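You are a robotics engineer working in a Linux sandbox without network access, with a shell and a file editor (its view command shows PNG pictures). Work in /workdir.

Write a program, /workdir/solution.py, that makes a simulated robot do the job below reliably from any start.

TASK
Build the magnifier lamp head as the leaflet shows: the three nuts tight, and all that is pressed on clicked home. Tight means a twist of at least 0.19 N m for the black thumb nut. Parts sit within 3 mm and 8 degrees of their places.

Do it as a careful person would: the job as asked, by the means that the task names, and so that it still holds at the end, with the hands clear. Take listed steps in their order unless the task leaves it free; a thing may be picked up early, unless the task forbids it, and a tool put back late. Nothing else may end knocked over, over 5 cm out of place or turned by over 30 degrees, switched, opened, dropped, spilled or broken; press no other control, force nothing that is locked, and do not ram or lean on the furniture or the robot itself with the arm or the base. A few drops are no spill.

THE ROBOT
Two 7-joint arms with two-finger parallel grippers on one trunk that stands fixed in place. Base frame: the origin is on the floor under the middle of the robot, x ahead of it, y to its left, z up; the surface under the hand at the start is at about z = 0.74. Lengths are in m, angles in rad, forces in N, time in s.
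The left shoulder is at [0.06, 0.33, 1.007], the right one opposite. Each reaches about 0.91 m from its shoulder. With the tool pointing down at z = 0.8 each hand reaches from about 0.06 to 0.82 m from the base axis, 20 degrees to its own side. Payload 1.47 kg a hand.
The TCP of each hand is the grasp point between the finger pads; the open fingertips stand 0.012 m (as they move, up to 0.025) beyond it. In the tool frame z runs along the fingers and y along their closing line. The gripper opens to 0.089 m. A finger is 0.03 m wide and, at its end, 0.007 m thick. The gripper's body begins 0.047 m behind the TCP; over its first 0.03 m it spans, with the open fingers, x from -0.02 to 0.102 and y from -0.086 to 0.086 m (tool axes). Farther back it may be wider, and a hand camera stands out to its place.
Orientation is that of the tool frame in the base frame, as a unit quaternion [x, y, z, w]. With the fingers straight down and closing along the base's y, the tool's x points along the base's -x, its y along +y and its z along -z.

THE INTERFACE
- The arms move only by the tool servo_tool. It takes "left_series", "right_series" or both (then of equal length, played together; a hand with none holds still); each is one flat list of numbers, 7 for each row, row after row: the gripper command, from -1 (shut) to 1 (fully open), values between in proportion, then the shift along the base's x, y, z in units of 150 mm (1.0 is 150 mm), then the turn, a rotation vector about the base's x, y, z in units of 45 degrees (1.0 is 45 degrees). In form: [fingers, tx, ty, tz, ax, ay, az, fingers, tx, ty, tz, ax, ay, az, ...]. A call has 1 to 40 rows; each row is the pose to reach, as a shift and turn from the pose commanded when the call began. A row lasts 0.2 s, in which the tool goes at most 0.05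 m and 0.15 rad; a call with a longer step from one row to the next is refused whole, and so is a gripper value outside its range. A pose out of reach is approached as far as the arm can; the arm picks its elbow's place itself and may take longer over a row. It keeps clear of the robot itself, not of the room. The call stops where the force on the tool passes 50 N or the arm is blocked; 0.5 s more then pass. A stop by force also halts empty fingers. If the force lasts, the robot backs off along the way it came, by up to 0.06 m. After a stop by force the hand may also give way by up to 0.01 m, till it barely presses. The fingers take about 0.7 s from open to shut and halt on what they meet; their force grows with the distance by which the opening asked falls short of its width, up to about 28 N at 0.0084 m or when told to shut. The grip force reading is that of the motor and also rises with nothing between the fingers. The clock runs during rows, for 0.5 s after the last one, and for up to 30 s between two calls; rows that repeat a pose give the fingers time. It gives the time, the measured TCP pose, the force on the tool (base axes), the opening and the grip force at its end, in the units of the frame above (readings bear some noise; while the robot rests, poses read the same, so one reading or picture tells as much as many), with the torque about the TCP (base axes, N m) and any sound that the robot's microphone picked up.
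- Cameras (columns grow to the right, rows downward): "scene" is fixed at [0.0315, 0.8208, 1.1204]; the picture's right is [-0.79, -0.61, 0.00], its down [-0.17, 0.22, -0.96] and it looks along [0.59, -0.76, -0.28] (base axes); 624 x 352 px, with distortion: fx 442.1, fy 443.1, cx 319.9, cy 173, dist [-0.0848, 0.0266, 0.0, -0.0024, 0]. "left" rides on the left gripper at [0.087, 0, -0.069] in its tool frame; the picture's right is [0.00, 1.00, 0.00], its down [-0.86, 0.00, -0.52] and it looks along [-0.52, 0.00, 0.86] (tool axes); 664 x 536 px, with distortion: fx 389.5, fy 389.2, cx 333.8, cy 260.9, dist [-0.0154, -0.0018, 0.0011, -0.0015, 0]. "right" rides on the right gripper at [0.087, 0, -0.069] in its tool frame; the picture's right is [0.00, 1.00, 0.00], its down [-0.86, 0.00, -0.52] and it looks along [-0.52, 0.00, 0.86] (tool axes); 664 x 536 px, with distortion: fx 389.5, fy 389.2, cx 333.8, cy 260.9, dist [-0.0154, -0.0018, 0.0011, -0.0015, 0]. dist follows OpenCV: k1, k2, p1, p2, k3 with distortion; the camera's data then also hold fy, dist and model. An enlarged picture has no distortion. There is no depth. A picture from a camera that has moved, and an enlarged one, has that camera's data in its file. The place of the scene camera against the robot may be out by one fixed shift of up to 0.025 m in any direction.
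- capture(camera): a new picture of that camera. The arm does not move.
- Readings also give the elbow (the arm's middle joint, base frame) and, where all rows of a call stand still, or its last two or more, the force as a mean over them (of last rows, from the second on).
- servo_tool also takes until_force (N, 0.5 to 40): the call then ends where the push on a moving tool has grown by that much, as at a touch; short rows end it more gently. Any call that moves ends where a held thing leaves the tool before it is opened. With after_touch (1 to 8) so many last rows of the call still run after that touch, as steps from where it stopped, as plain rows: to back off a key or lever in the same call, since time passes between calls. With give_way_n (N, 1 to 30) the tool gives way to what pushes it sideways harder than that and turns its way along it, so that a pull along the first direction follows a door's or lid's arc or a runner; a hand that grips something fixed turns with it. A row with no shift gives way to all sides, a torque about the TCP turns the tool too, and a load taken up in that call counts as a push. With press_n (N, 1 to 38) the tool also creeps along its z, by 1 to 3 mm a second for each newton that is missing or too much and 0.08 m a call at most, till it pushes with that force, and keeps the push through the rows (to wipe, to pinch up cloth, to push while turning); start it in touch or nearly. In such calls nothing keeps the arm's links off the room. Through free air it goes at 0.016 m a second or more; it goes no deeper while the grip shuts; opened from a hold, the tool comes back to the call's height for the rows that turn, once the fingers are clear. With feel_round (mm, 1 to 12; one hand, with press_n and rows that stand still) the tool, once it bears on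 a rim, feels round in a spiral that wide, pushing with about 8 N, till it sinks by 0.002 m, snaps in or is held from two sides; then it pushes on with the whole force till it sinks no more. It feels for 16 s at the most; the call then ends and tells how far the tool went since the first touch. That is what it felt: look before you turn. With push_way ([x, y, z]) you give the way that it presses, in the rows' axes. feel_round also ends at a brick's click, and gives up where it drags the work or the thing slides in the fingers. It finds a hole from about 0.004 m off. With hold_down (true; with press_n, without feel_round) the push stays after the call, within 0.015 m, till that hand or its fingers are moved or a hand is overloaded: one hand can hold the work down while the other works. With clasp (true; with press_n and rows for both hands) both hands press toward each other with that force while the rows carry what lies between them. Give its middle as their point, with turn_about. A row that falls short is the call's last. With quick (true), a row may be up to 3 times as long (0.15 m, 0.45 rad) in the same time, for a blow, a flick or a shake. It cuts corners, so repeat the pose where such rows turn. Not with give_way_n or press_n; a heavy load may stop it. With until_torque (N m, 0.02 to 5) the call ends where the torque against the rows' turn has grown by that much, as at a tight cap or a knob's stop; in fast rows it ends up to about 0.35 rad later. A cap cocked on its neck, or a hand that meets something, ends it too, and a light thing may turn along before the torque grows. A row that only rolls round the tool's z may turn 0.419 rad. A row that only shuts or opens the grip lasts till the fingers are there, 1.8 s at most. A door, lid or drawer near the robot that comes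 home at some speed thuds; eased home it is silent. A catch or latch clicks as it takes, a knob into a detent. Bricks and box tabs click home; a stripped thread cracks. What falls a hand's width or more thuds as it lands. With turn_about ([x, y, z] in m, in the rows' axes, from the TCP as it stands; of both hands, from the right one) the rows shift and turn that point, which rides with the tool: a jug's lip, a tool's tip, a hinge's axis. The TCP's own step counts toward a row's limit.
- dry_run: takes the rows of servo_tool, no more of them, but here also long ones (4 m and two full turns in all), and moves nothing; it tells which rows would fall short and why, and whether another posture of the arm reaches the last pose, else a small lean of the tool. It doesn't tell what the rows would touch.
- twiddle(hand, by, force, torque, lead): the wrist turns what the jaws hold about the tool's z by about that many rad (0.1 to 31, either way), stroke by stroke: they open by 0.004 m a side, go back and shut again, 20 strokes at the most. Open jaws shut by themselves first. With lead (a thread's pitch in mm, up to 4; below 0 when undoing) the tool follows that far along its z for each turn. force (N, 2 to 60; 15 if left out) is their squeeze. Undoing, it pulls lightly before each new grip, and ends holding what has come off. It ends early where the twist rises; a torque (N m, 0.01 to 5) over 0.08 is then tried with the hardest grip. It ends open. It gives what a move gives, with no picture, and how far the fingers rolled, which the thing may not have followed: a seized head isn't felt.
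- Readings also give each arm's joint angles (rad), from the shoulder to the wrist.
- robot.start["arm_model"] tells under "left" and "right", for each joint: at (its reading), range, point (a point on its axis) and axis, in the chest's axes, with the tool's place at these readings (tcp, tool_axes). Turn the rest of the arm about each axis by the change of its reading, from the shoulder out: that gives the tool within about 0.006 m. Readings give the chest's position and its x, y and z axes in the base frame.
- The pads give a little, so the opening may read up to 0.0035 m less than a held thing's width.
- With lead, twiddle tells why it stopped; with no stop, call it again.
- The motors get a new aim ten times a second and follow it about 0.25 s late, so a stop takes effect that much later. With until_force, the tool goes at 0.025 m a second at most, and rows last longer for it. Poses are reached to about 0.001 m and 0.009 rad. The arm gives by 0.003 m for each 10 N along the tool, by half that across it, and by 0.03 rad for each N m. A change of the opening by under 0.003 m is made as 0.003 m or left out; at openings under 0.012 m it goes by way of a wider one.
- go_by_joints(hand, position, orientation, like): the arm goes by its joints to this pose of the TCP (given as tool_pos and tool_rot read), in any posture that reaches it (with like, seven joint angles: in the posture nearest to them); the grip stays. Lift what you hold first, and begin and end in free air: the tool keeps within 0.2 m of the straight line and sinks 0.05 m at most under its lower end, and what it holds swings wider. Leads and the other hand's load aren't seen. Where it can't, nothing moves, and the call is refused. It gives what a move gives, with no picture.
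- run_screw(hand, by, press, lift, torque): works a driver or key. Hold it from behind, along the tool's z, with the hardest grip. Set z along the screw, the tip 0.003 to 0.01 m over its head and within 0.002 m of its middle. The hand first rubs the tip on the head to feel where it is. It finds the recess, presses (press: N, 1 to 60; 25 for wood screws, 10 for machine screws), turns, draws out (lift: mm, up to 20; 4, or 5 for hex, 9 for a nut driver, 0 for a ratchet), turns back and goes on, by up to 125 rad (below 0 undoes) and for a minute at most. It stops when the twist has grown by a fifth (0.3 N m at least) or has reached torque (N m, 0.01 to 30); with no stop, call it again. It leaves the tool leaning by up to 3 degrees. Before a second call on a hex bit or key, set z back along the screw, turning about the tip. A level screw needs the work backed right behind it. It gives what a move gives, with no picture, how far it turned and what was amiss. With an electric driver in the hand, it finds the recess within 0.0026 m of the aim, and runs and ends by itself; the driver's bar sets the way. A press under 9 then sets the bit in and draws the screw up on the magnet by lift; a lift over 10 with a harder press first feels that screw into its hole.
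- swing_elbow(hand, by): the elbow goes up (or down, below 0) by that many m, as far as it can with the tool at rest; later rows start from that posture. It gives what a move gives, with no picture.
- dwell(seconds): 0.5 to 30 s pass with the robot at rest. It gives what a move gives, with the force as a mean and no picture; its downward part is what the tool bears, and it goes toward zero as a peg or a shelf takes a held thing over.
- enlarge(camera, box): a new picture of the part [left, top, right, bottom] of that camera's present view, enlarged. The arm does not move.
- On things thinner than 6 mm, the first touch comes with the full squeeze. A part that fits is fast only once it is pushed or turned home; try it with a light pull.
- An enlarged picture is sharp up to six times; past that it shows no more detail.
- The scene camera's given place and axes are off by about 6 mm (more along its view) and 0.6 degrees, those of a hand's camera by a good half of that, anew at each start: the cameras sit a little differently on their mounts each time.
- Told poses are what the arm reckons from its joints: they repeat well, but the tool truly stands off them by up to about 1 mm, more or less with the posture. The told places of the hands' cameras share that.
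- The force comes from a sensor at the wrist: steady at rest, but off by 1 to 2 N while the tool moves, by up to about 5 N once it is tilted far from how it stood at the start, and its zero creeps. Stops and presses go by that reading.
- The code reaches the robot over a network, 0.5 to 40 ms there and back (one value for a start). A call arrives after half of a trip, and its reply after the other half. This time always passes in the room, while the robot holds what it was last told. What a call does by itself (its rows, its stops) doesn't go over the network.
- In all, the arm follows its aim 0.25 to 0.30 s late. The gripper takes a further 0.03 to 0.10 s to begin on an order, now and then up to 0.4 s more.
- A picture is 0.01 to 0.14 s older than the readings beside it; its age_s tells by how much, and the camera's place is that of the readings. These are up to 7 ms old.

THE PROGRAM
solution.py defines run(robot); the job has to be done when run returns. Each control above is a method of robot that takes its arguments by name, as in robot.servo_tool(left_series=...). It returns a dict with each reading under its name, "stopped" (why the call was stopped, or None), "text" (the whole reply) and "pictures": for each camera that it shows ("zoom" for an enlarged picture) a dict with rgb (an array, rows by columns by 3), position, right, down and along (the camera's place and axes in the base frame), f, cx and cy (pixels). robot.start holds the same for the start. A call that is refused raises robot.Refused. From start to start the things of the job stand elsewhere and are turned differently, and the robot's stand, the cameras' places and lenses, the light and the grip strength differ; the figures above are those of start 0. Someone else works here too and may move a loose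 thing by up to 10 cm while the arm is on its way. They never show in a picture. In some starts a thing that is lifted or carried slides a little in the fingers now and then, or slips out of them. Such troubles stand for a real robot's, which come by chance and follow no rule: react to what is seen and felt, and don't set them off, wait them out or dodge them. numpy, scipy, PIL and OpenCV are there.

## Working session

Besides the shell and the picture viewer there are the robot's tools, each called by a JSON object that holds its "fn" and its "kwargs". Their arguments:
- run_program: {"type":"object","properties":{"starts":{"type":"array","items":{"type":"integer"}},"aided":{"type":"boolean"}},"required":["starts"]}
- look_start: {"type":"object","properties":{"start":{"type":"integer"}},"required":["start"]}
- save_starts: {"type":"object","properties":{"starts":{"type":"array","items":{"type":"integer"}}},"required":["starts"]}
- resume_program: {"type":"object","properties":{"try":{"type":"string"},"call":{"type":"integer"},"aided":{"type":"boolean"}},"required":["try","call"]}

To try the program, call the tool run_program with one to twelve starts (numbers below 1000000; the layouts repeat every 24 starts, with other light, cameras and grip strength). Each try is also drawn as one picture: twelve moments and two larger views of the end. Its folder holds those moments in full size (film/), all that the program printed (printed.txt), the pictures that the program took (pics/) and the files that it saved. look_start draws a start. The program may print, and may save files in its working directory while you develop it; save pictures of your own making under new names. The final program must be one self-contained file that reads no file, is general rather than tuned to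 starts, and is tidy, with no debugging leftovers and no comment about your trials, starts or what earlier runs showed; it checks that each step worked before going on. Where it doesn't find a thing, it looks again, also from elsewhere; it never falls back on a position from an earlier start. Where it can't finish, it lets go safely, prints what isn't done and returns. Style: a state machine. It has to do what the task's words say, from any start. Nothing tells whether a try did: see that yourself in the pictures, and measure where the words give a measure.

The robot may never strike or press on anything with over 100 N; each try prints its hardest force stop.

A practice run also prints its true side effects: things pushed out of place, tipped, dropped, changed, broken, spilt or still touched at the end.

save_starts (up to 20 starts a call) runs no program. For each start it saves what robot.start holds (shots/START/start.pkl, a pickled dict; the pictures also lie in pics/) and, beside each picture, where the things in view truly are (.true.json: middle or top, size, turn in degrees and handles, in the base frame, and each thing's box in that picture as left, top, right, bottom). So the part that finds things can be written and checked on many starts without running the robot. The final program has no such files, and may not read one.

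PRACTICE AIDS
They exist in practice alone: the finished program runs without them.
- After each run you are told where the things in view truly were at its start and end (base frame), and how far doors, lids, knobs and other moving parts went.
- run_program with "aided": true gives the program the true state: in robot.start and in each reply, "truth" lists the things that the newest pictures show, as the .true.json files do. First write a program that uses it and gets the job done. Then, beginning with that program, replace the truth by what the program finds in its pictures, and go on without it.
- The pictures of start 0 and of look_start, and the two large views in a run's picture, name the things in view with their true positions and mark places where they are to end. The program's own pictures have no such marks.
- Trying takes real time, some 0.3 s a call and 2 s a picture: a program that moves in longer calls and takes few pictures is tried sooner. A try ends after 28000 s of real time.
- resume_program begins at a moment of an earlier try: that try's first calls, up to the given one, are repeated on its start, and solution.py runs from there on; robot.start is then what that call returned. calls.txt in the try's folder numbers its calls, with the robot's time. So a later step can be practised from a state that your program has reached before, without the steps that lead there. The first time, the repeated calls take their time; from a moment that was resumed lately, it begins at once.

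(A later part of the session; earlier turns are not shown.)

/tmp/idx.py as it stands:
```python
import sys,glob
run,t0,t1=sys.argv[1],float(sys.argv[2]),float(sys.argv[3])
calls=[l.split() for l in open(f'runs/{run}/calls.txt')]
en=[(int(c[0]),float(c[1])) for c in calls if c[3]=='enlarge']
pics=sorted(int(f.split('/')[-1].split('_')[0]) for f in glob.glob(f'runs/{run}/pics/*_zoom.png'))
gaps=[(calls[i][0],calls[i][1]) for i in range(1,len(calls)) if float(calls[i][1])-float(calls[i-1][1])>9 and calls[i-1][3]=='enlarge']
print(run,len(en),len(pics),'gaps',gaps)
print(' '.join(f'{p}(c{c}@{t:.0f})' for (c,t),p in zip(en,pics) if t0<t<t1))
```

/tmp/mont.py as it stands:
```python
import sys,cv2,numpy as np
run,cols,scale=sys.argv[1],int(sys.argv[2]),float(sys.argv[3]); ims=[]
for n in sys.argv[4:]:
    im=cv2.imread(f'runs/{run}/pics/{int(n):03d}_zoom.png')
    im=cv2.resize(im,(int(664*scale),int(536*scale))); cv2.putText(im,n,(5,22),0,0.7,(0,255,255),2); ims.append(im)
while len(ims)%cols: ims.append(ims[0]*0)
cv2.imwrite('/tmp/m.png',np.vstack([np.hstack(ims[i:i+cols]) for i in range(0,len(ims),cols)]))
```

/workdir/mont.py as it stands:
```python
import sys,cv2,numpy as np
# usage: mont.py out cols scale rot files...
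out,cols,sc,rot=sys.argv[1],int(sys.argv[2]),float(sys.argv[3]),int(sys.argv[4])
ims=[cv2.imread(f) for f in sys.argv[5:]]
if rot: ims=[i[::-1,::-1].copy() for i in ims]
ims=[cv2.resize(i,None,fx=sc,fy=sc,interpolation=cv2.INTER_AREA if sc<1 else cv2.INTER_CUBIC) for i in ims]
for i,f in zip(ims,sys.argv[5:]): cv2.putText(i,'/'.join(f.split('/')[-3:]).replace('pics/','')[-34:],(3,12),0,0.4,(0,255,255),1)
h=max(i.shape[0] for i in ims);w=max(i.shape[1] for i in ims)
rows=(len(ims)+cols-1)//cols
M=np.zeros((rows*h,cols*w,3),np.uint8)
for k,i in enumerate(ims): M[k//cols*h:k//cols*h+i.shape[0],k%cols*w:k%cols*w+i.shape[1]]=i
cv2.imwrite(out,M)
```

```bash
cd /workdir; python3 /tmp/idx.py 046_start62 2600 2950; ls runs/046_start62/pics | tail -20; cat runs/046_start62/pics/2297_zoom.json; python3 /tmp/idx.py 046_start67 300 2100
```

```text
046_start62 384 384 gaps [('95', '132.0'), ('1163', '1533.8'), ('1523', '1989.0'), ('2229', '2817.7')]
2122(c2048@2601) 2123(c2049@2601) 2148(c2074@2634) 2151(c2077@2636) 2154(c2080@2639) 2160(c2086@2647) 2170(c2096@2658) 2174(c2100@2662) 2175(c2101@2662) 2196(c2122@2689) 2199(c2125@2692) 2202(c2128@2695) 2208(c2134@2706) 2220(c2145@2718) 2224(c2149@2722) 2225(c2150@2722) 2257(c2182@2756) 2260(c2185@2758) 2263(c2188@2761) 2269(c2194@2771) 2279(c2204@2782) 2283(c2208@2786) 2284(c2209@2787) 2297(c2222@2800) 2300(c2225@2803) 2303(c2228@2806) 2306(c2231@2819) 2310(c2235@2823) 2314(c2239@2830) 2317(c2242@2833) 2321(c2246@2839) 2324(c2249@2842) 2329(c2254@2850) 2332(c2257@2853) 2337(c2261@2862) 2340(c2264@2867) 2343(c2267@2873) 2346(c2270@2880) 2349(c2273@2883) 2353(c2277@2891) 2356(c2280@2894) 2361(c2285@2902) 2364(c2288@2905) 2368(c2292@2913) 2371(c2295@2916) 2375(c2299@2924) 2378(c2302@2930) 2381(c2305@2935) 2384(c2308@2943) 2387(c2311@2946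)
930_zoom.json
930_zoom.png
933_zoom.json
933_zoom.png
942_zoom.json
942_zoom.png
945_zoom.json
945_zoom.png
948_zoom.json
948_zoom.png
955_zoom.json
955_zoom.png
980_zoom.json
980_zoom.png
983_zoom.json
983_zoom.png
986_zoom.json
986_zoom.png
993_zoom.json
993_zoom.png
{"position": [0.6055, 0.1443, 0.9822], "right": [0.9994, -0.0333, -0.0051], "down": [-0.0258, -0.8536, 0.5203], "along": [-0.0217, -0.5199, -0.8539], "f": 419.3, "cx": 325.6, "cy": 288.5, "age_s": 0.027}046_start67 708 708 gaps [('95', '130.3'), ('178', '226.0'), ('290', '353.2'), ('941', '1225.3'), ('952', '1246.1'), ('988', '1300.8'), ('1490', '1998.5'), ('1680', '2218.1'), ('1719', '2270.9'), ('1790', '2373.5'), ('1895', '2490.8'), ('2060', '2695.2'), ('2238', '2904.2'), ('2298', '2974.7'), ('2331', '3027.2'), ('2406', '3114.0'), ('2452', '3170.3'), ('2509', '3233.7'), ('2583', '3336.8'), ('2677', '3446.5'), ('2723', '3501.2'), ('2919', '3743.8'), ('2954', '3793.2'), ('2987', '3848.3'), ('3015', '3882.6'), ('3119', '3999.9'), ('3142', '4034.7'), ('3228', '4151.5'), ('3513', '4482.4'), ('3560', '4539.4')]
292(c259@308) 296(c263@311) 297(c264@312) 307(c273@324) 310(c276@327) 314(c279@329) 318(c283@334) 321(c286@336) 324(c289@339) 331(c295@362) 344(c307@376) 348(c311@380) 349(c312@380) 371(c333@400) 374(c336@403) 434(c393@481) 491(c447@557) 548(c501@633) 591(c543@693) 594(c546@696) 597(c549@698) 603(c554@708) 606(c557@710) 609(c560@714) 612(c563@718) 615(c566@720) 876(c819@1082) 879(c822@1085) 882(c825@1088) 886(c829@1091) 889(c832@1094) 892(c835@1096) 897(c840@1102) 900(c843@1106) 904(c847@1113) 907(c850@1116) 911(c854@1122) 915(c857@1125) 919(c861@1132) 922(c864@1136) 926(c868@1144) 929(c871@1154) 932(c874@1156) 935(c877@1159) 938(c880@1162) 941(c883@1164) 944(c886@1167) 948(c890@1170) 951(c893@1173) 954(c896@1175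) 959(c901@1180) 962(c904@1182) 966(c907@1185) 971(c912@1189) 974(c915@1192) 977(c918@1194) 982(c923@1198) 985(c926@1201) 988(c929@1203) 993(c934@1208) 996(c937@1210) 999(c940@1213) 1004(c945@1228) 1007(c948@1231) 1010(c951@1233) 1018(c958@1257) 1021(c961@1260) 1024(c964@1262) 1029(c969@1267) 1032(c972@1270) 1035(c975@1272) 1041(c981@1282) 1044(c984@1284) 1047(c987@1287) 1053(c993@1309) 1065(c1004@1322) 1069(c1008@1325) 1070(c1009@1325) 1079(c1018@1336) 1082(c1021@1339) 1136(c1074@1416) 1189(c1126@1493) 1244(c1180@1571) 1253(c1189@1582) 1256(c1192@1584) 1259(c1195@1587) 1262(c1198@1589) 1265(c1201@1592) 1268(c1204@1595) 1272(c1208@1602) 1275(c1211@1605) 1278(c1214@1608) 1288(c1223@1623) 1291(c1226@1626) 1294(c1229@1629) 1301(c1236@1640) 1323(c1258@1675) 1326(c1261@1677) 1329(c1264@1680) 1335(c1270@1689) 1347(c1282@1703) 1352(c1286@1708) 1353(c1287@1708) 1371(c1305@1731) 1374(c1308@1734) 1434(c1367@1817) 1487(c1419@1892) 1541(c1473@1967) 1551(c1483@1982) 1554(c1486@1985) 1557(c1489@1987) 1562(c1493@2001) 1565(c1496@2003) 1568(c1499@2006) 1574(c1505@2018) 1577(c1508@2020) 1580(c1511@2023) 1585(c1516@2027) 1588(c1519@2030) 1592(c1523@2037) 1595(c1526@2040) 1599(c1530@2045) 1602(c1533@2048) 1606(c1537@2055) 1609(c1540@2058) 1612(c1543@2062) 1615(c1546@2071) 1618(c1549@2074) 1621(c1552@2077) 1624(c1555@2079) 1627(c1558@2082) 1630(c1561@2084) 1634(c1565@2088) 1637(c1568@2090) 1640(c1571@2093)
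```

```bash
cd /workdir; cat src/d_arm.py
```

```text
# ---------------------------------------------------------------------------------------------
# The arms
# ---------------------------------------------------------------------------------------------

WIDE_OPEN = 0.0888
TRAVEL_Z = 0.862
LOAD_Z = 0.82
WRIST_BEHIND = 0.2468
WRIST_ASIDE = 0.076
WRIST_RADIUS = 0.064
WRIST_REACH = 0.649
TWIST_LIMIT = 175 * DEG
CRAMPED = 110 * DEG
COMPLIANCE = np.array([[0.3, 0, 0.18], [0, 0.22, 0], [0.18, 0, 0.48]]) * MM  # outward, aside, up


class Trouble(Exception):
    """A move or a look did not come out as it had to."""


class Arm:
    """One arm with its gripper and its camera."""

    def __init__(self, robot, side, readings):
        self.robot, self.side, self.readings = robot, side, readings
        self.sign = 1 if side == "left" else -1
        self.height_error = 0.0
        chest = Pose(readings["chest position"], np.transpose(readings["chest axes"]))
        self.shoulder = chest @ readings["arm_model"][side]["point"][0]
        picture = readings["pictures"][side]
        self.camera = Camera(self.pose.inverse() @ camera_pose(picture))
        self.frame = View(picture, self.camera, self.pose, self.gap)
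        self.first_pose, self.first_joints = self.pose, self.reading("joint angles")
        self.partner = None
        self.opening = WIDE_OPEN
        self.idle_force, self.idle_torque = np.zeros(3), 0.0
        self.stopped = None
        self.snapped = False
        self.at_rest = True

    def reading(self, name):
        return np.array(self.readings[f"{self.side}_{name}"], float)

    @property
    def pose(self):
        rotation = Rotation.from_quat(self.reading("tool_rot"))
        return Pose(self.reading("tool_pos") - UP * self.height_error, rotation.as_matrix())

    @property
    def gap(self):
        return float(self.reading("finger_gap"))

    @property
    def force(self):
        return self.reading("contact_force")

    @property
    def torque(self):
        """The torque on the tool about the upright through its TCP."""
        return self.reading("torque")[2]

    @property
    def twist(self):
        """The last joint's angle, counted anticlockwise from above."""
        return self.sign * float(self.reading("joint angles")[6])

    # What the arm can reach

    def wrist(self, pose):
        return pose.p - WRIST_BEHIND * pose.R[:, 2] - self.shoulder

    def slack(self, pose):
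        """How much farther the arm could stretch with the tool at this pose."""
        along, out = pose.R[:, 2], self.wrist(pose)
        across = np.linalg.norm(out - (out @ along) * along)
        return WRIST_REACH - np.hypot(across - WRIST_ASIDE, out @ along)

    def neutral_yaw(self, pose):
        """About the yaw at which the last joint stands in the middle of its range."""
        forearm = heading(azimuth(self.wrist(pose))) - 0.3 * UP
        return azimuth(turn(-lean_and_yaw(pose.R)[0]) @ forearm)

    def twist_at(self, pose):
        return wrap(lean_and_yaw(pose.R)[1] - self.neutral_yaw(pose))

    def wrist_joint(self, pose, twist):
        """Where the wrist's middle is, which lies to one side of the tool's axis."""
        return pose @ (-WRIST_ASIDE * heading(twist) - WRIST_BEHIND * UP)

    def comfort(self, pose):
        """At least 0 where the pose is in reach; 1 where it is far from all limits."""
        return min(1.0, (self.slack(pose) - 4 * MM) / 0.04,
                   (np.hypot(*self.wrist(pose)[:2]) - 0.1) / 0.1,
                   (TWIST_LIMIT - 15 * DEG - abs(self.twist_at(pose))) / (70 * DEG))

    def can_reach(self, goals):
        """Asks the robot whether the hand can travel to these poses one after the other."""
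        self.partner.park()
        corners = [self.pose, self.overhead(self.pose)]
        for goal in goals:
            corners += [self.overhead(goal), goal, self.overhead(goal)]
        path = self.path(corners[:-1], stride=0.3, swing=0.8)[:40]
        try:
            reply = self.robot.dry_run(**self.series(path, self.pose))
        except self.robot.Refused:
            return False
        return "fall short" not in reply["text"]

    # Paths

    def drawn_in(self, pose, slack):
        """The pose, moved toward the shoulder until the arm has this much slack."""
        return pose.shifted(heading(azimuth(self.wrist(pose))) * min(self.slack(pose) - slack, 0))

    def overhead(self, pose):
        """The nearest pose in reach at the height for travelling."""
        if pose.p[2] >= TRAVEL_Z:
            return pose
        raised = pose.at_height(TRAVEL_Z + 0.04 * (pose.R[2, 2] > -0.6))
        return self.drawn_in(raised, min(self.slack(pose), 8 * MM))

    def path(self, corners, stride=0.045, swing=0.14):
        """Poses from corner to corner, turning the way that keeps the last joint in its range."""
        poses, twist = [], self.twist
        for a, b in zip(corners, corners[1:]):
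            (lean_a, yaw_a), (lean_b, yaw_b) = lean_and_yaw(a.R), lean_and_yaw(b.R)
            swivel = wrap(self.neutral_yaw(b) - self.neutral_yaw(a))
            roll = wrap(twist + yaw_b - yaw_a - swivel) - twist + swivel
            twist += roll - swivel
            count = max(np.linalg.norm(b.p - a.p) / stride,
                        np.hypot(1.2 * np.linalg.norm(lean_b - lean_a), roll) / swing, 1)
            poses += [Pose(a.p + t * (b.p - a.p),
                           turn(lean_a + t * (lean_b - lean_a)) @ attitude(yaw_a + t * roll))
                      for t in np.linspace(0, 1, int(np.ceil(count)) + 1)[1:]]
        return poses

    def rows(self, steps):
        fingers = float(np.clip(2 * self.opening / WIDE_OPEN - 1, -1, 1))
        return {f"{self.side}_series": [float(value) for shift, rotation in steps for value in
                                        (fingers, *(shift / 0.15), *(rotation / (np.pi / 4)))]}

    def still(self, rows):
        return self.rows([(np.zeros(3), np.zeros(3))] * rows)

    def series(self, path, start):
        """The rows of a path, whose turns go on smoothly past half a turn."""
        steps, last = [], np.zeros(3)
        for pose in path:
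            short = turn_vector(pose.R @ start.R.T)
            long = short * (1 - 2 * np.pi / max(np.linalg.norm(short), 1e-9))
            last = min(short, long, key=lambda vector: np.linalg.norm(vector - last))
            steps.append((pose.p - start.p, last))
        return self.rows(steps)

    # Moves

    def servo(self, series, **options):
        reply = self.robot.servo_tool(**series, **options)
        self.readings.update(reply)
        self.stopped, self.at_rest = reply["stopped"], False
        self.listen(reply)

    def listen(self, reply):
        """Notes whether a part has snapped in, and has not popped out again."""
        heard = reply["text"].partition("heard")[2].partition("\n")[0]
        self.snapped = (self.snapped or "snap" in heard or "click" in heard) and "pop" not in heard

    def rest(self):
        """Waits until the arm stands still, so that readings and pictures agree."""
        if not self.at_rest:
            reply = self.robot.dwell(seconds=0.5)
            self.readings.update(reply)
            self.listen(reply)
            self.at_rest = True

    def follow(self, path, **options):
        """Runs a path in calls of at most 40 rows and less than half a turn each."""
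        start = self.pose
        while path:
            turns = [np.linalg.norm(turn_vector(pose.R @ start.R.T)) for pose in path[:40]]
            count = next((i for i, angle in enumerate(turns) if angle > 2.9), len(turns))
            self.servo(self.series(path[:count], start), **options)
            if self.stopped:
                return
            start, path = path[count - 1], path[count:]

    def move(self, goal, stride=0.045, **options):
        self.follow(self.path([self.pose, goal], stride), **options)

    def shift(self, by, stride=0.045, **options):
        self.move(self.pose.shifted(by), stride, **options)

    def miss(self, goal):
        return (np.linalg.norm(goal.p - self.pose.p),
                np.linalg.norm(turn_vector(goal.R @ self.pose.R.T)))

    def is_at(self, goal):
        distance, angle = self.miss(goal)
        return not self.stopped and distance < 0.02 and angle < 0.1

    def expect(self, goal):
        if not self.is_at(goal):
            raise Trouble(f"the {self.side} hand did not get where it was sent")

    def rise(self):
        """Goes up to the height for travelling, straight up at first."""
        here = self.pose
        if here.p[2] < TRAVEL_Z - 4 * MM:
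            clear = here.at_height(min(here.p[2] + 0.025, TRAVEL_Z))
            self.follow(self.path([here, clear], 0.013) + self.path([clear, self.overhead(here)]))
            self.expect(self.overhead(here))

    def straighten(self):
        """Rises, and brings a tool that leans far upright without rolling it."""
        self.rise()
        if self.pose.R[2, 2] > -0.8:
            upright = Pose(self.pose.p, attitude(lean_and_yaw(self.pose.R)[1]))
            self.move(self.drawn_in(upright, 0.03))
        if np.abs(self.reading("joint angles")[[0, 2, 4]]).max() > CRAMPED:
            self.unwind()

    def unwind(self):
        """Gets the arm out of a cramped posture, back into the one in which it began."""
        self.move(Pose(self.first_pose.p, self.pose.R))
        self.readings.update(self.robot.go_by_joints(
            hand=self.side, position=self.first_pose.p.tolist(), like=self.first_joints.tolist(),
            orientation=Rotation.from_matrix(self.first_pose.R).as_quat().tolist()))

    def travel(self, goal):
        """Up, across at a safe height, and down to the goal."""
        self.rise()
        above = self.overhead(goal)
        self.move(above)
        if not self.is_at(above):
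            self.unwind()
            self.move(above)
        self.expect(above)
        if goal.R[2, 2] < -0.8 and abs(wrap(self.twist - self.twist_at(self.pose))) > 14 * DEG:
            self.readings.update(self.robot.swing_elbow(hand=self.side, by=0.15))
        if goal.p[2] < TRAVEL_Z:
            self.move(goal)
            self.expect(goal)

    def settle(self, goal, within=0.3 * MM):
        """Corrects the tool's place until it is this near to the goal, as seen from above."""
        for attempt in range(7):
            self.rest()
            off = apart(self.pose.p, goal.p) - within - attempt * 0.04 * MM
            distance, angle = self.miss(goal)
            if off < 0 and distance < within + 0.7 * MM and angle < 0.6 * DEG:
                return
            self.move(goal)
        if distance > 3 * MM or angle > 2 * DEG:
            raise Trouble(f"the {self.side} hand does not settle")

    def approach(self, goal, stride=4 * MM):
        """Goes to a pose close to things, and stops at once if it touches any."""
        for _ in range(3):
            self.move(goal, stride, until_force=5)
            if not self.stopped:
                break
        if self.miss(goal)[0] > (1.5 if self.stopped else 6) * MM:
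            raise Trouble(f"the {self.side} hand is held up on its way")

    def touch_down(self, depth, force):
        """Sinks by this much at the most, until the tool meets this force; tells if it did."""
        self.shift(-UP * depth, 1.5 * MM, until_force=force)
        self.rest()
        return self.stopped is not None

    @property
    def outward(self):
        return heading(azimuth(self.wrist(self.pose)))

    def press(self, force):
        """An arm that presses down also bends outward, so it aims inward and gives way sideways."""
        self.servo(self.still(4), press_n=force, give_way_n=3,
                   push_way=(-UP - 0.27 * self.outward).tolist())

    def push(self, forces):
        """Presses ever harder until a part snaps in, and then once more; tells whether it did."""
        home = False
        for force in forces:
            self.press(force)
            home = self.snapped
            if home:
                self.press(force)
                break
        self.unload()
        return home

    def unload(self):
        """Gives way to the force on the tool until little of it is left."""
        axes = level(yaw=azimuth(self.outward)).R
        for _ in range(3):
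            if np.linalg.norm(self.force) > 3.5:
                self.shift(0.8 * axes @ COMPLIANCE @ axes.T @ self.force)

    def grip(self, opening):
        self.opening = opening
        self.servo(self.still(1))

    def roll(self, angle, pace=0.41, **options):
        """Turns the tool about its own axis; above 0 is anticlockwise as seen from above."""
        parts = np.linspace(0, 1, int(np.ceil(abs(angle) / pace)) + 1)[1:]
        self.servo(self.rows([(0 * UP, -self.pose.R[:, 2] * angle * t) for t in parts]), **options)

    def feel_height(self, point):
        """Corrects the told height by touching a point whose height is known."""
        goal = self.vantage(point, self.twist, tip_length(0.0))
        self.opening = 0.0
        self.travel(self.overhead(goal))
        self.approach(goal.shifted(UP * 7 * MM), 0.01)
        if not self.touch_down(14 * MM, 3):
            raise Trouble(f"the {self.side} hand does not feel the mat")
        self.height_error += self.pose.p[2] - goal.p[2] + 16 * MM * abs(goal.R[2, 0])
        self.rise()
        self.opening = WIDE_OPEN

    def park(self):
        home = self.shoulder + (0.25, 0.12 * self.sign, 0.0)
        if np.linalg.norm(self.pose.p - home) > 0.02:
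            twist = np.clip(self.twist, -100 * DEG, 100 * DEG)
            self.travel(Pose(home, attitude(azimuth(home - self.shoulder) + twist)))

    # Looks

    def look(self, centre=None, radius=None):
        """A picture of the whole view, or an enlarged one of a ball about this centre."""
        self.rest()
        frame = self.frame
        height, width = frame.rgb.shape[:2]
        box = np.array([0.0, 0.0, width, height])
        if centre is not None:
            point = (self.pose @ self.camera.mount @ self.camera.correction).inverse() @ centre
            half = np.minimum(frame.f * radius / point[2] * np.array([width / height, 1]),
                              box[2:] / 2)
            middle = np.clip(point[:2] / point[2] * frame.f + frame.c, half, box[2:] - half)
            box = np.concatenate([middle - half, middle + half])
        reply = self.robot.enlarge(camera=self.side, box=[int(round(edge)) for edge in box])
        return View(reply["pictures"]["zoom"], self.camera, self.pose, self.gap)

    def vantage(self, point, twist, distance):
        """A pose in reach whose tool axis runs through the point, leaning as little as it can."""
        outward = azimuth(point - self.shoulder)
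        for lean in np.arange(0, 50, 4) * DEG:
            R = turn(np.cross(heading(outward), UP) * lean) @ attitude(outward + twist)
            pose = Pose(point - distance * R[:, 2], R)
            if self.slack(pose.at_height(max(pose.p[2], TRAVEL_Z))) > 12 * MM:
                break
        return pose

    def look_round(self, point, radius, distance, swing):
        """Enlarged pictures of a point from three sides."""
        twists = (swing + np.array([-115, 0, 115]) * DEG)[::1 if self.twist < 0 else -1]
        self.rise()
        self.opening = WIDE_OPEN
        self.travel(self.vantage(point, twists[0], distance))
        views = [self.look(point, radius)]
        for step in np.diff(twists):
            self.roll(step)
            views.append(self.look(point, radius))
        return views
```

```bash
cd /workdir; python3 /tmp/mont.py 046_start62 3 0.8 2284 2297 2300 2303 2306 2337
```

```text
(no output)
```

View /tmp/m.png

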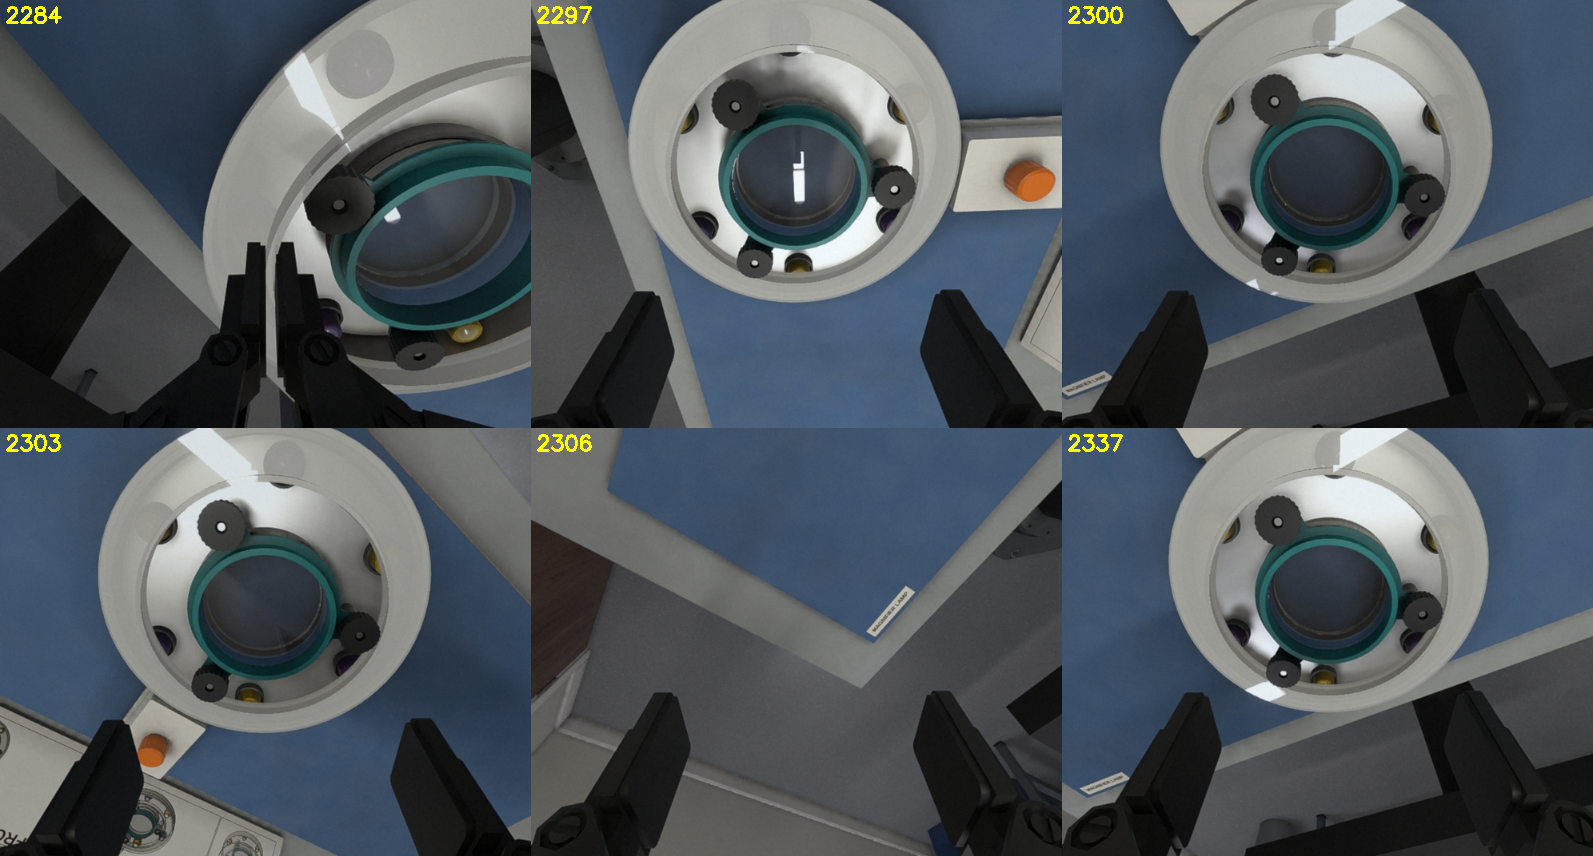

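```bash
cd /workdir; python3 /tmp/mont.py 046_start67 6 0.47 591 594 597 603 606 609 612 615 876 879 882 886 889 892 993 996 999 1004 1007 1010 1018 1021 1024 1029 1032 1035 1041 1044 1047 1053
```

```text
(no output)
```

View /tmp/m.png

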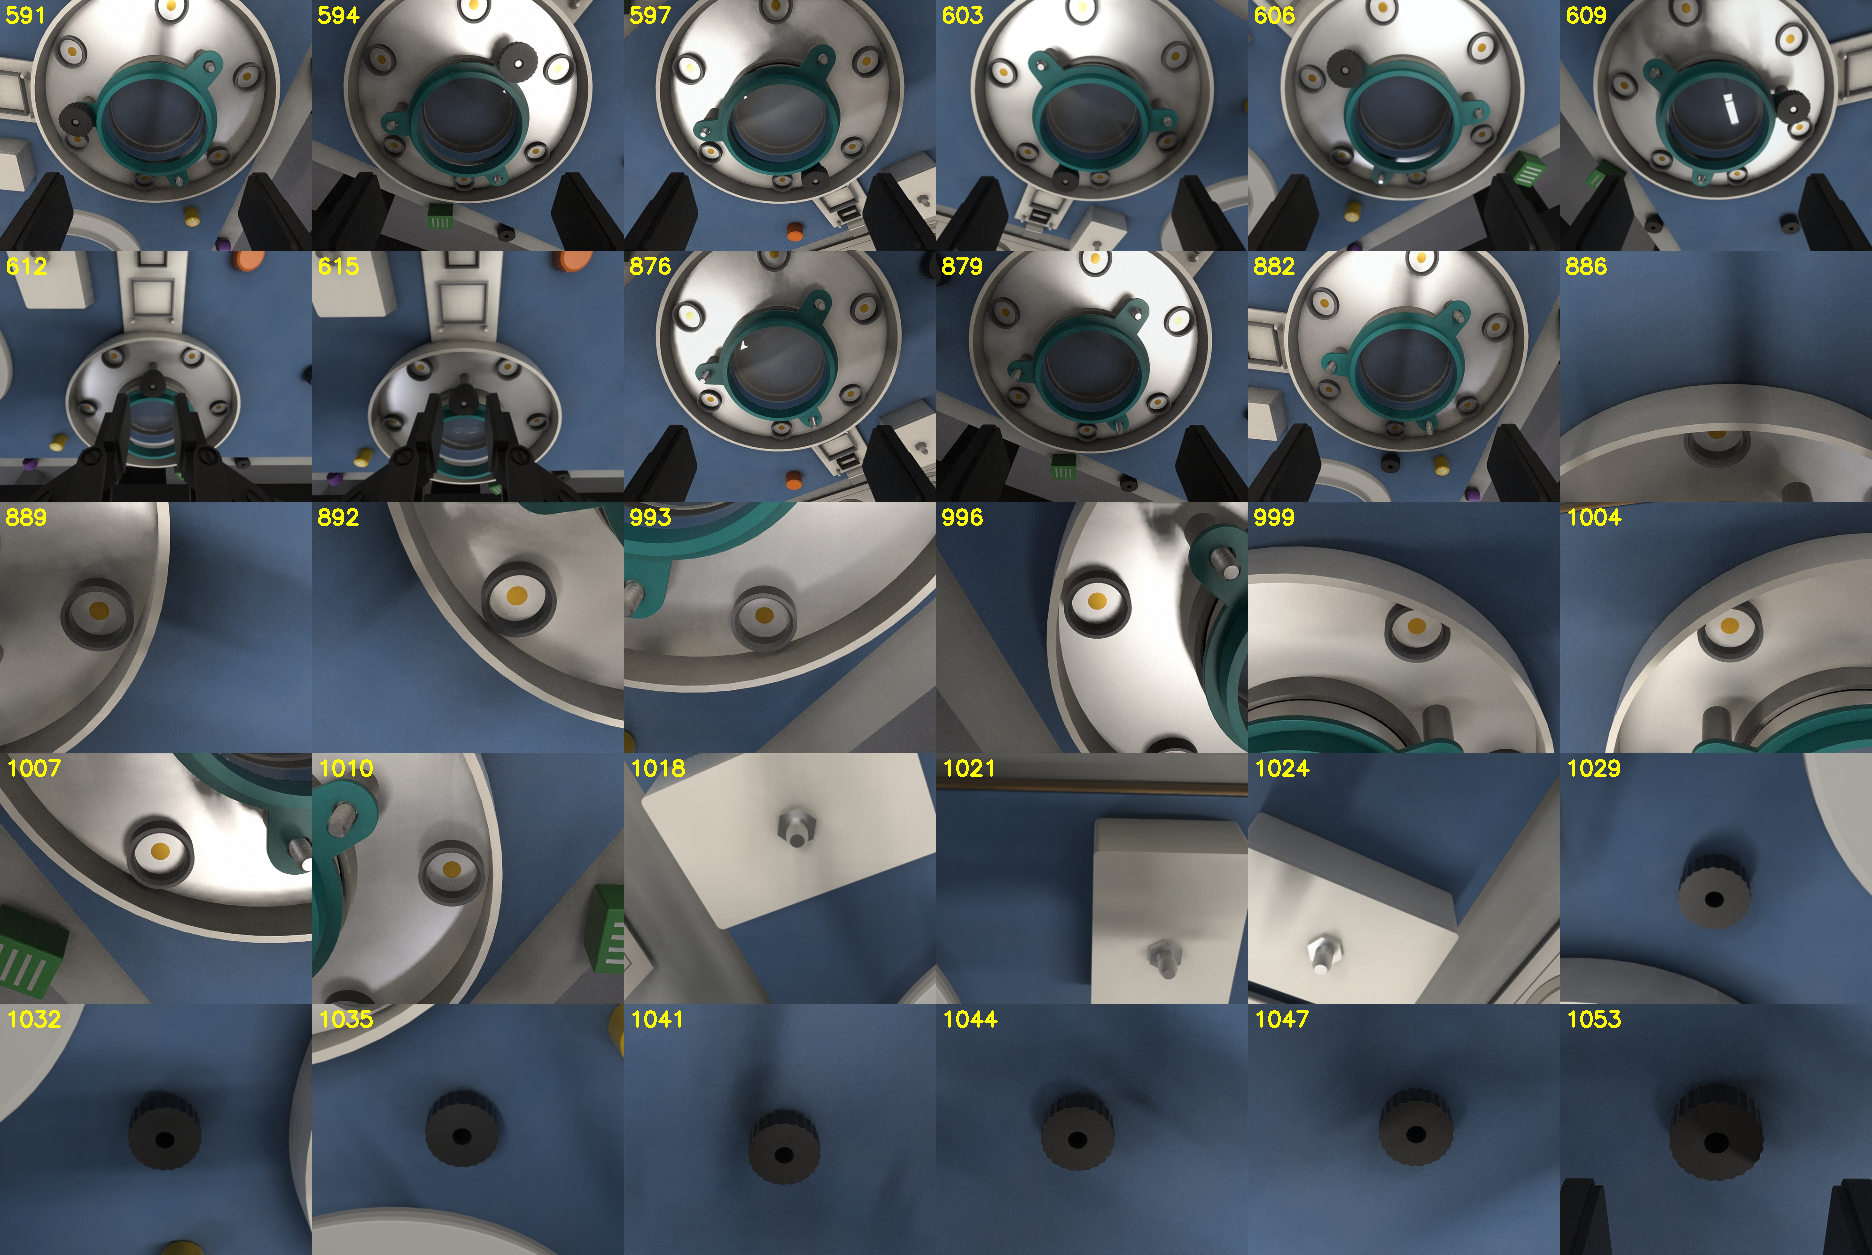

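```bash
cd /workdir; sed -n 95,259p src/a_geometry.py
```

```text
def level(p=(0, 0, 0), yaw=0.0):
    return Pose(p, turn(UP * yaw))


def attitude(yaw, pitch=0.0):
    """A tool that points down, its camera on the side of yaw; pitch swings both that way."""
    return turn(UP * yaw) @ turn((0, -pitch, 0)) @ np.diag([1.0, -1.0, -1.0])


def lean_and_yaw(R):
    """Splits a tool's attitude so that R = turn(lean) @ attitude(yaw)."""
    lean = turn_onto(-UP, R[:, 2])
    return lean, azimuth((turn(-lean) @ R)[:, 0])


def pitch_of(R):
    return float(np.arctan2(R[2, 0], -R[2, 2]))


def slab(start, step, low, high):
    """Where the lines start + t * step enter and leave the span from low to high."""
    step = np.where(np.abs(step) < 1e-9, 1e-9, step)
    a, b = (low - start) / step, (high - start) / step
    return np.minimum(a, b), np.maximum(a, b)


def signed_distance(beyond):
    """The distance from a solid, given how far a point lies beyond each pair of its faces."""
    return np.linalg.norm(np.maximum(beyond, 0), axis=-1) + np.minimum(beyond.max(axis=-1), 0)


class Block:
    """A box between two corners, given in mm."""

    def __init__(self, low, high):
        self.low, self.high = np.minimum(low, high) * MM, np.maximum(low, high) * MM

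    def distance(self, points):
        return signed_distance(np.maximum(self.low - points, points - self.high))

    def crossed(self, starts, steps):
        enter, leave = slab(starts, steps, self.low, self.high)
        return np.maximum(enter.max(axis=1), 0) < np.minimum(leave.min(axis=1), 1)

    def skin(self, spacing):
        axes = [np.linspace(a, b, int(np.ceil((b - a) / spacing)) + 1)
                for a, b in zip(self.low, self.high)]
        points = np.stack(np.meshgrid(*axes), axis=-1).reshape(-1, 3)
        return points[self.distance(points) > -1e-6]

    def lid(self):
        return rectangle(*(0.7 * self.high[:2] / MM), self.high[2] / MM)[:, :3]


class Tube:
    """An upright tube, given in mm; with no inner radius it is a cylinder."""

    def __init__(self, inner, outer, bottom, top, at=(0, 0)):
        self.inner, self.outer = inner * MM, outer * MM
        self.bottom, self.top = bottom * MM, top * MM
        self.at = np.array(at[:2]) * MM

    def distance(self, points):
        r, z = np.linalg.norm(points[..., :2] - self.at, axis=-1), points[..., 2]
        radial = np.maximum(r - self.outer, self.inner - r if self.inner else -1.0)
        return signed_distance(np.stack([radial, np.maximum(z - self.top, self.bottom - z)], -1))

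    def crossed(self, starts, steps):
        enter, leave = slab(starts[:, 2], steps[:, 2], self.bottom, self.top)
        start, step = starts[:, :2] - self.at, steps[:, :2]
        square = (step ** 2).sum(axis=1) + 1e-12
        nearest = -(start * step).sum(axis=1) / square
        miss = ((start + nearest[:, None] * step) ** 2).sum(axis=1)
        outer, inner = (np.sqrt(np.maximum(r ** 2 - miss, 0) / square)
                        for r in (self.outer, self.inner))
        enter = np.maximum(np.maximum(enter, nearest - outer), 0)
        leave = np.minimum(np.minimum(leave, nearest + outer), 1)
        return (enter < leave) & ((enter < nearest - inner) | (leave > nearest + inner))

    def skin(self, spacing):
        count = max(8, int(2 * np.pi * self.outer / spacing))
        return np.concatenate([circle(r / MM, z / MM, self.at / MM, count)[:, :3]
                               for r in {self.inner, self.outer} for z in (self.bottom, self.top)])

    def lid(self):
        return circle((self.inner + self.outer) / 2 / MM, self.top / MM)[:, :3]


def walls(at, half_x, half_y, thickness, top):
    """The four walls round a rectangular bay."""
    (x, y), far_x, far_y = at, half_x + thickness, half_y + thickness
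    return [block for side in (1, -1) for block in (
        Block((x + side * half_x, y - far_y, 0), (x + side * far_x, y + far_y, top)),
        Block((x - far_x, y + side * half_y, 0), (x + far_x, y + side * far_y, top)))]


def circle(radius, z, at=(0, 0), count=48, arc=(0, 360)):
    """Rows of a point and its tangent along a level circle that is given in mm."""
    angles = np.radians(arc[0] + (arc[1] - arc[0]) * (np.arange(count) + 0.5) / count)
    cos, sin, zero = np.cos(angles), np.sin(angles), np.zeros(count)
    return np.column_stack([(at[0] + radius * cos) * MM, (at[1] + radius * sin) * MM,
                            zero + z * MM, -sin, cos, zero])


def segment(a, b, count):
    a, b = np.multiply(a, MM), np.multiply(b, MM)
    along = np.linspace(0.12, 0.88, count)[:, None]
    return np.hstack([a + along * (b - a), np.tile((b - a) / np.linalg.norm(b - a), (count, 1))])


def rectangle(half_x, half_y, z, at=(0, 0), count=8):
    corners = [(at[0] + half_x * i, at[1] + half_y * j, z)
               for i, j in ((1, 1), (-1, 1), (-1, -1), (1, -1), (1, 1))]
    return np.concatenate([segment(a, b, count) for a, b in zip(corners, corners[1:])])


def lathed(*profile):
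    """Points on a round thing with this profile of (radius, height) in mm."""
    return np.concatenate([circle(r, z, count=36)[:, :3] for r, z in profile])


def rounded_box(x, y, z, radius):
    """Points on a standing box with rounded edges, given in mm."""
    points = [(np.multiply(corner, np.array([x, y, z]) / 2 - radius) + (0, 0, z / 2)
               + np.multiply(corner, way) / np.linalg.norm(way) * radius) * MM
              for corner in itertools.product((-1, 1), repeat=3)
              for way in itertools.product((0, 1), repeat=3) if any(way)]
    return np.array(points)


class Shape:
    """Solids, the edges that show on them, and points whose hull gives their outline."""

    def __init__(self, solids, edges=(), hull=None):
        self.solids = solids
        self.edges = np.concatenate([np.zeros((0, 6)), *edges])
        self.hull = hull

    def distance(self, points):
        return np.min([solid.distance(points) for solid in self.solids], axis=0)

    def hides(self, points, eye):
        steps = eye - points
        starts = points + steps * (1 * MM / np.linalg.norm(steps, axis=1, keepdims=True))
        return np.any([solid.crossed(starts, steps) for solid in self.solids], axis=0)

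    def skin(self, spacing):
        return np.concatenate([solid.skin(spacing) for solid in self.solids])

    def points(self):
        return self.skin(4 * MM) if self.hull is None else self.hull

    @property
    def crest(self):
        """The topmost edges."""
        return self.edges[self.edges[:, 2] > self.edges[:, 2].max() - 0.5 * MM]

    def middle(self):
        return UP * self.skin(0.05)[:, 2].max() / 2

    def radius(self):
        return float(np.linalg.norm(self.skin(0.05) - self.middle, axis=1).max())
```

```bash
cd /workdir; sed -n 1,12p runs/046_start67/calls.txt | cut -c1-250; grep -n enlarge runs/046_start67/calls.txt | head -5 | cut -c1-200; cat dev/data.py; python3 /tmp/idx.py 046_start67 0 310; ls runs/046_start67/pics | head -20; nproc
```

```text
1 3.4 s servo_tool
2 4.8 s swing_elbow
3 6.0 s servo_tool
4 7.0 s dwell
5 7.0 s enlarge
6 8.9 s servo_tool
7 9.9 s dwell
8 9.9 s enlarge
9 11.5 s servo_tool
10 15.3 s servo_tool
11 17.4 s servo_tool
12 18.4 s dwell
5:5 7.0 s enlarge
8:8 9.9 s enlarge
16:16 21.7 s enlarge
19:19 24.2 s enlarge
23:23 28.0 s enlarge
import pickle,glob,sys,time,numpy as np,cv2,os
np.set_printoptions(precision=1,suppress=True,linewidth=190)
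for f in sorted(glob.glob('/workdir/src/[a-z]_*.py')): exec(compile(open(f).read(),f,'exec'))
def views(run):
    V=pickle.load(open(sorted(glob.glob(f'/workdir/runs/{run}*/views.pkl'),key=len)[0],'rb'))
    class Lazy:
        def __len__(s): return len(V)
        def __getitem__(s,i):
            d=V[i]; v=View({**d['pic'],'rgb':cv2.imdecode(d['pic']['rgb'],1)},Camera(Pose(*d['mount']),Pose(*d['corr']),d['balance']),Pose(*d['tool']) if 'tool' in d else camera_pose(d['pic'])@Pose(*d['mount']).inverse(),d['gap']); v.d=d; return v
    return Lazy()
def draw(v,shape,pose,cover=(),sc=1.0,window=0.8e-3,im=None):
    if im is None: im=cv2.resize(v.rgb[...,::-1],None,fx=sc,fy=sc,interpolation=cv2.INTER_CUBIC)
    P,pl,seen=trace(v,shape,pose,window,cover); m=np.abs((pl*(P-v.camera.p)).sum(1))<window/2
    for u,s in zip((v.project(P)+0.5)*sc-0.5,seen&m): cv2.circle(im,(int(u[0]*16),int(u[1]*16)),20,(0,255,0) if s else (0,0,255),-1,cv2.LINE_AA,4)
    return im
def grid(ims,cols):
    h=max(i.shape[0] for i in ims); w=max(i.shape[1] for i in ims)
    ims=[np.pad(i,((0,h-i.shape[0]),(0,w-i.shape[1]),(0,0))) for i in ims]
    while len(ims)%cols: ims=ims+[ims[0]*0]
    return np.vstack([np.hstack(ims[i:i+cols]) for i in range(0,len(ims),cols)])
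SH={k.name:k.shape for k in KINDS}; SH['housing']=HOUSING
046_start67 708 708 gaps [('95', '130.3'), ('178', '226.0'), ('290', '353.2'), ('941', '1225.3'), ('952', '1246.1'), ('988', '1300.8'), ('1490', '1998.5'), ('1680', '2218.1'), ('1719', '2270.9'), ('1790', '2373.5'), ('1895', '2490.8'), ('2060', '2695.2'), ('2238', '2904.2'), ('2298', '2974.7'), ('2331', '3027.2'), ('2406', '3114.0'), ('2452', '3170.3'), ('2509', '3233.7'), ('2583', '3336.8'), ('2677', '3446.5'), ('2723', '3501.2'), ('2919', '3743.8'), ('2954', '3793.2'), ('2987', '3848.3'), ('3015', '3882.6'), ('3119', '3999.9'), ('3142', '4034.7'), ('3228', '4151.5'), ('3513', '4482.4'), ('3560', '4539.4')]
6(c5@7) 9(c8@10) 19(c16@22) 23(c19@24) 27(c23@28) 31(c26@31) 34(c29@34) 40(c34@38) 44(c37@41) 57(c47@63) 61(c51@66) 65(c54@69) 68(c57@72) 73(c61@76) 76(c64@79) 80(c67@81) 84(c70@86) 87(c73@89) 92(c77@97) 96(c80@100) 101(c84@106) 104(c87@109) 109(c91@117) 112(c94@120) 118(c99@135) 122(c102@138) 125(c105@141) 133(c112@152) 155(c132@173) 160(c136@178) 161(c137@178) 172(c147@189) 175(c150@192) 178(c153@194) 185(c159@201) 188(c162@203) 191(c165@206) 198(c171@211) 201(c174@214) 204(c177@216) 210(c182@228) 213(c185@231) 216(c188@234) 223(c194@240) 240(c210@258) 244(c214@262) 245(c215@262) 256(c225@272) 259(c228@275) 262(c231@277) 267(c235@281) 270(c238@284) 273(c241@286) 279(c247@294) 292(c259@308)
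000_left.json
000_left.png
000_right.json
000_right.png
000_scene.json
000_scene.png
006_zoom.json
006_zoom.png
009_zoom.json
009_zoom.png
019_zoom.json
019_zoom.png
023_zoom.json
023_zoom.png
027_zoom.json
027_zoom.png
031_zoom.json
031_zoom.png
034_zoom.json
034_zoom.png
2
```

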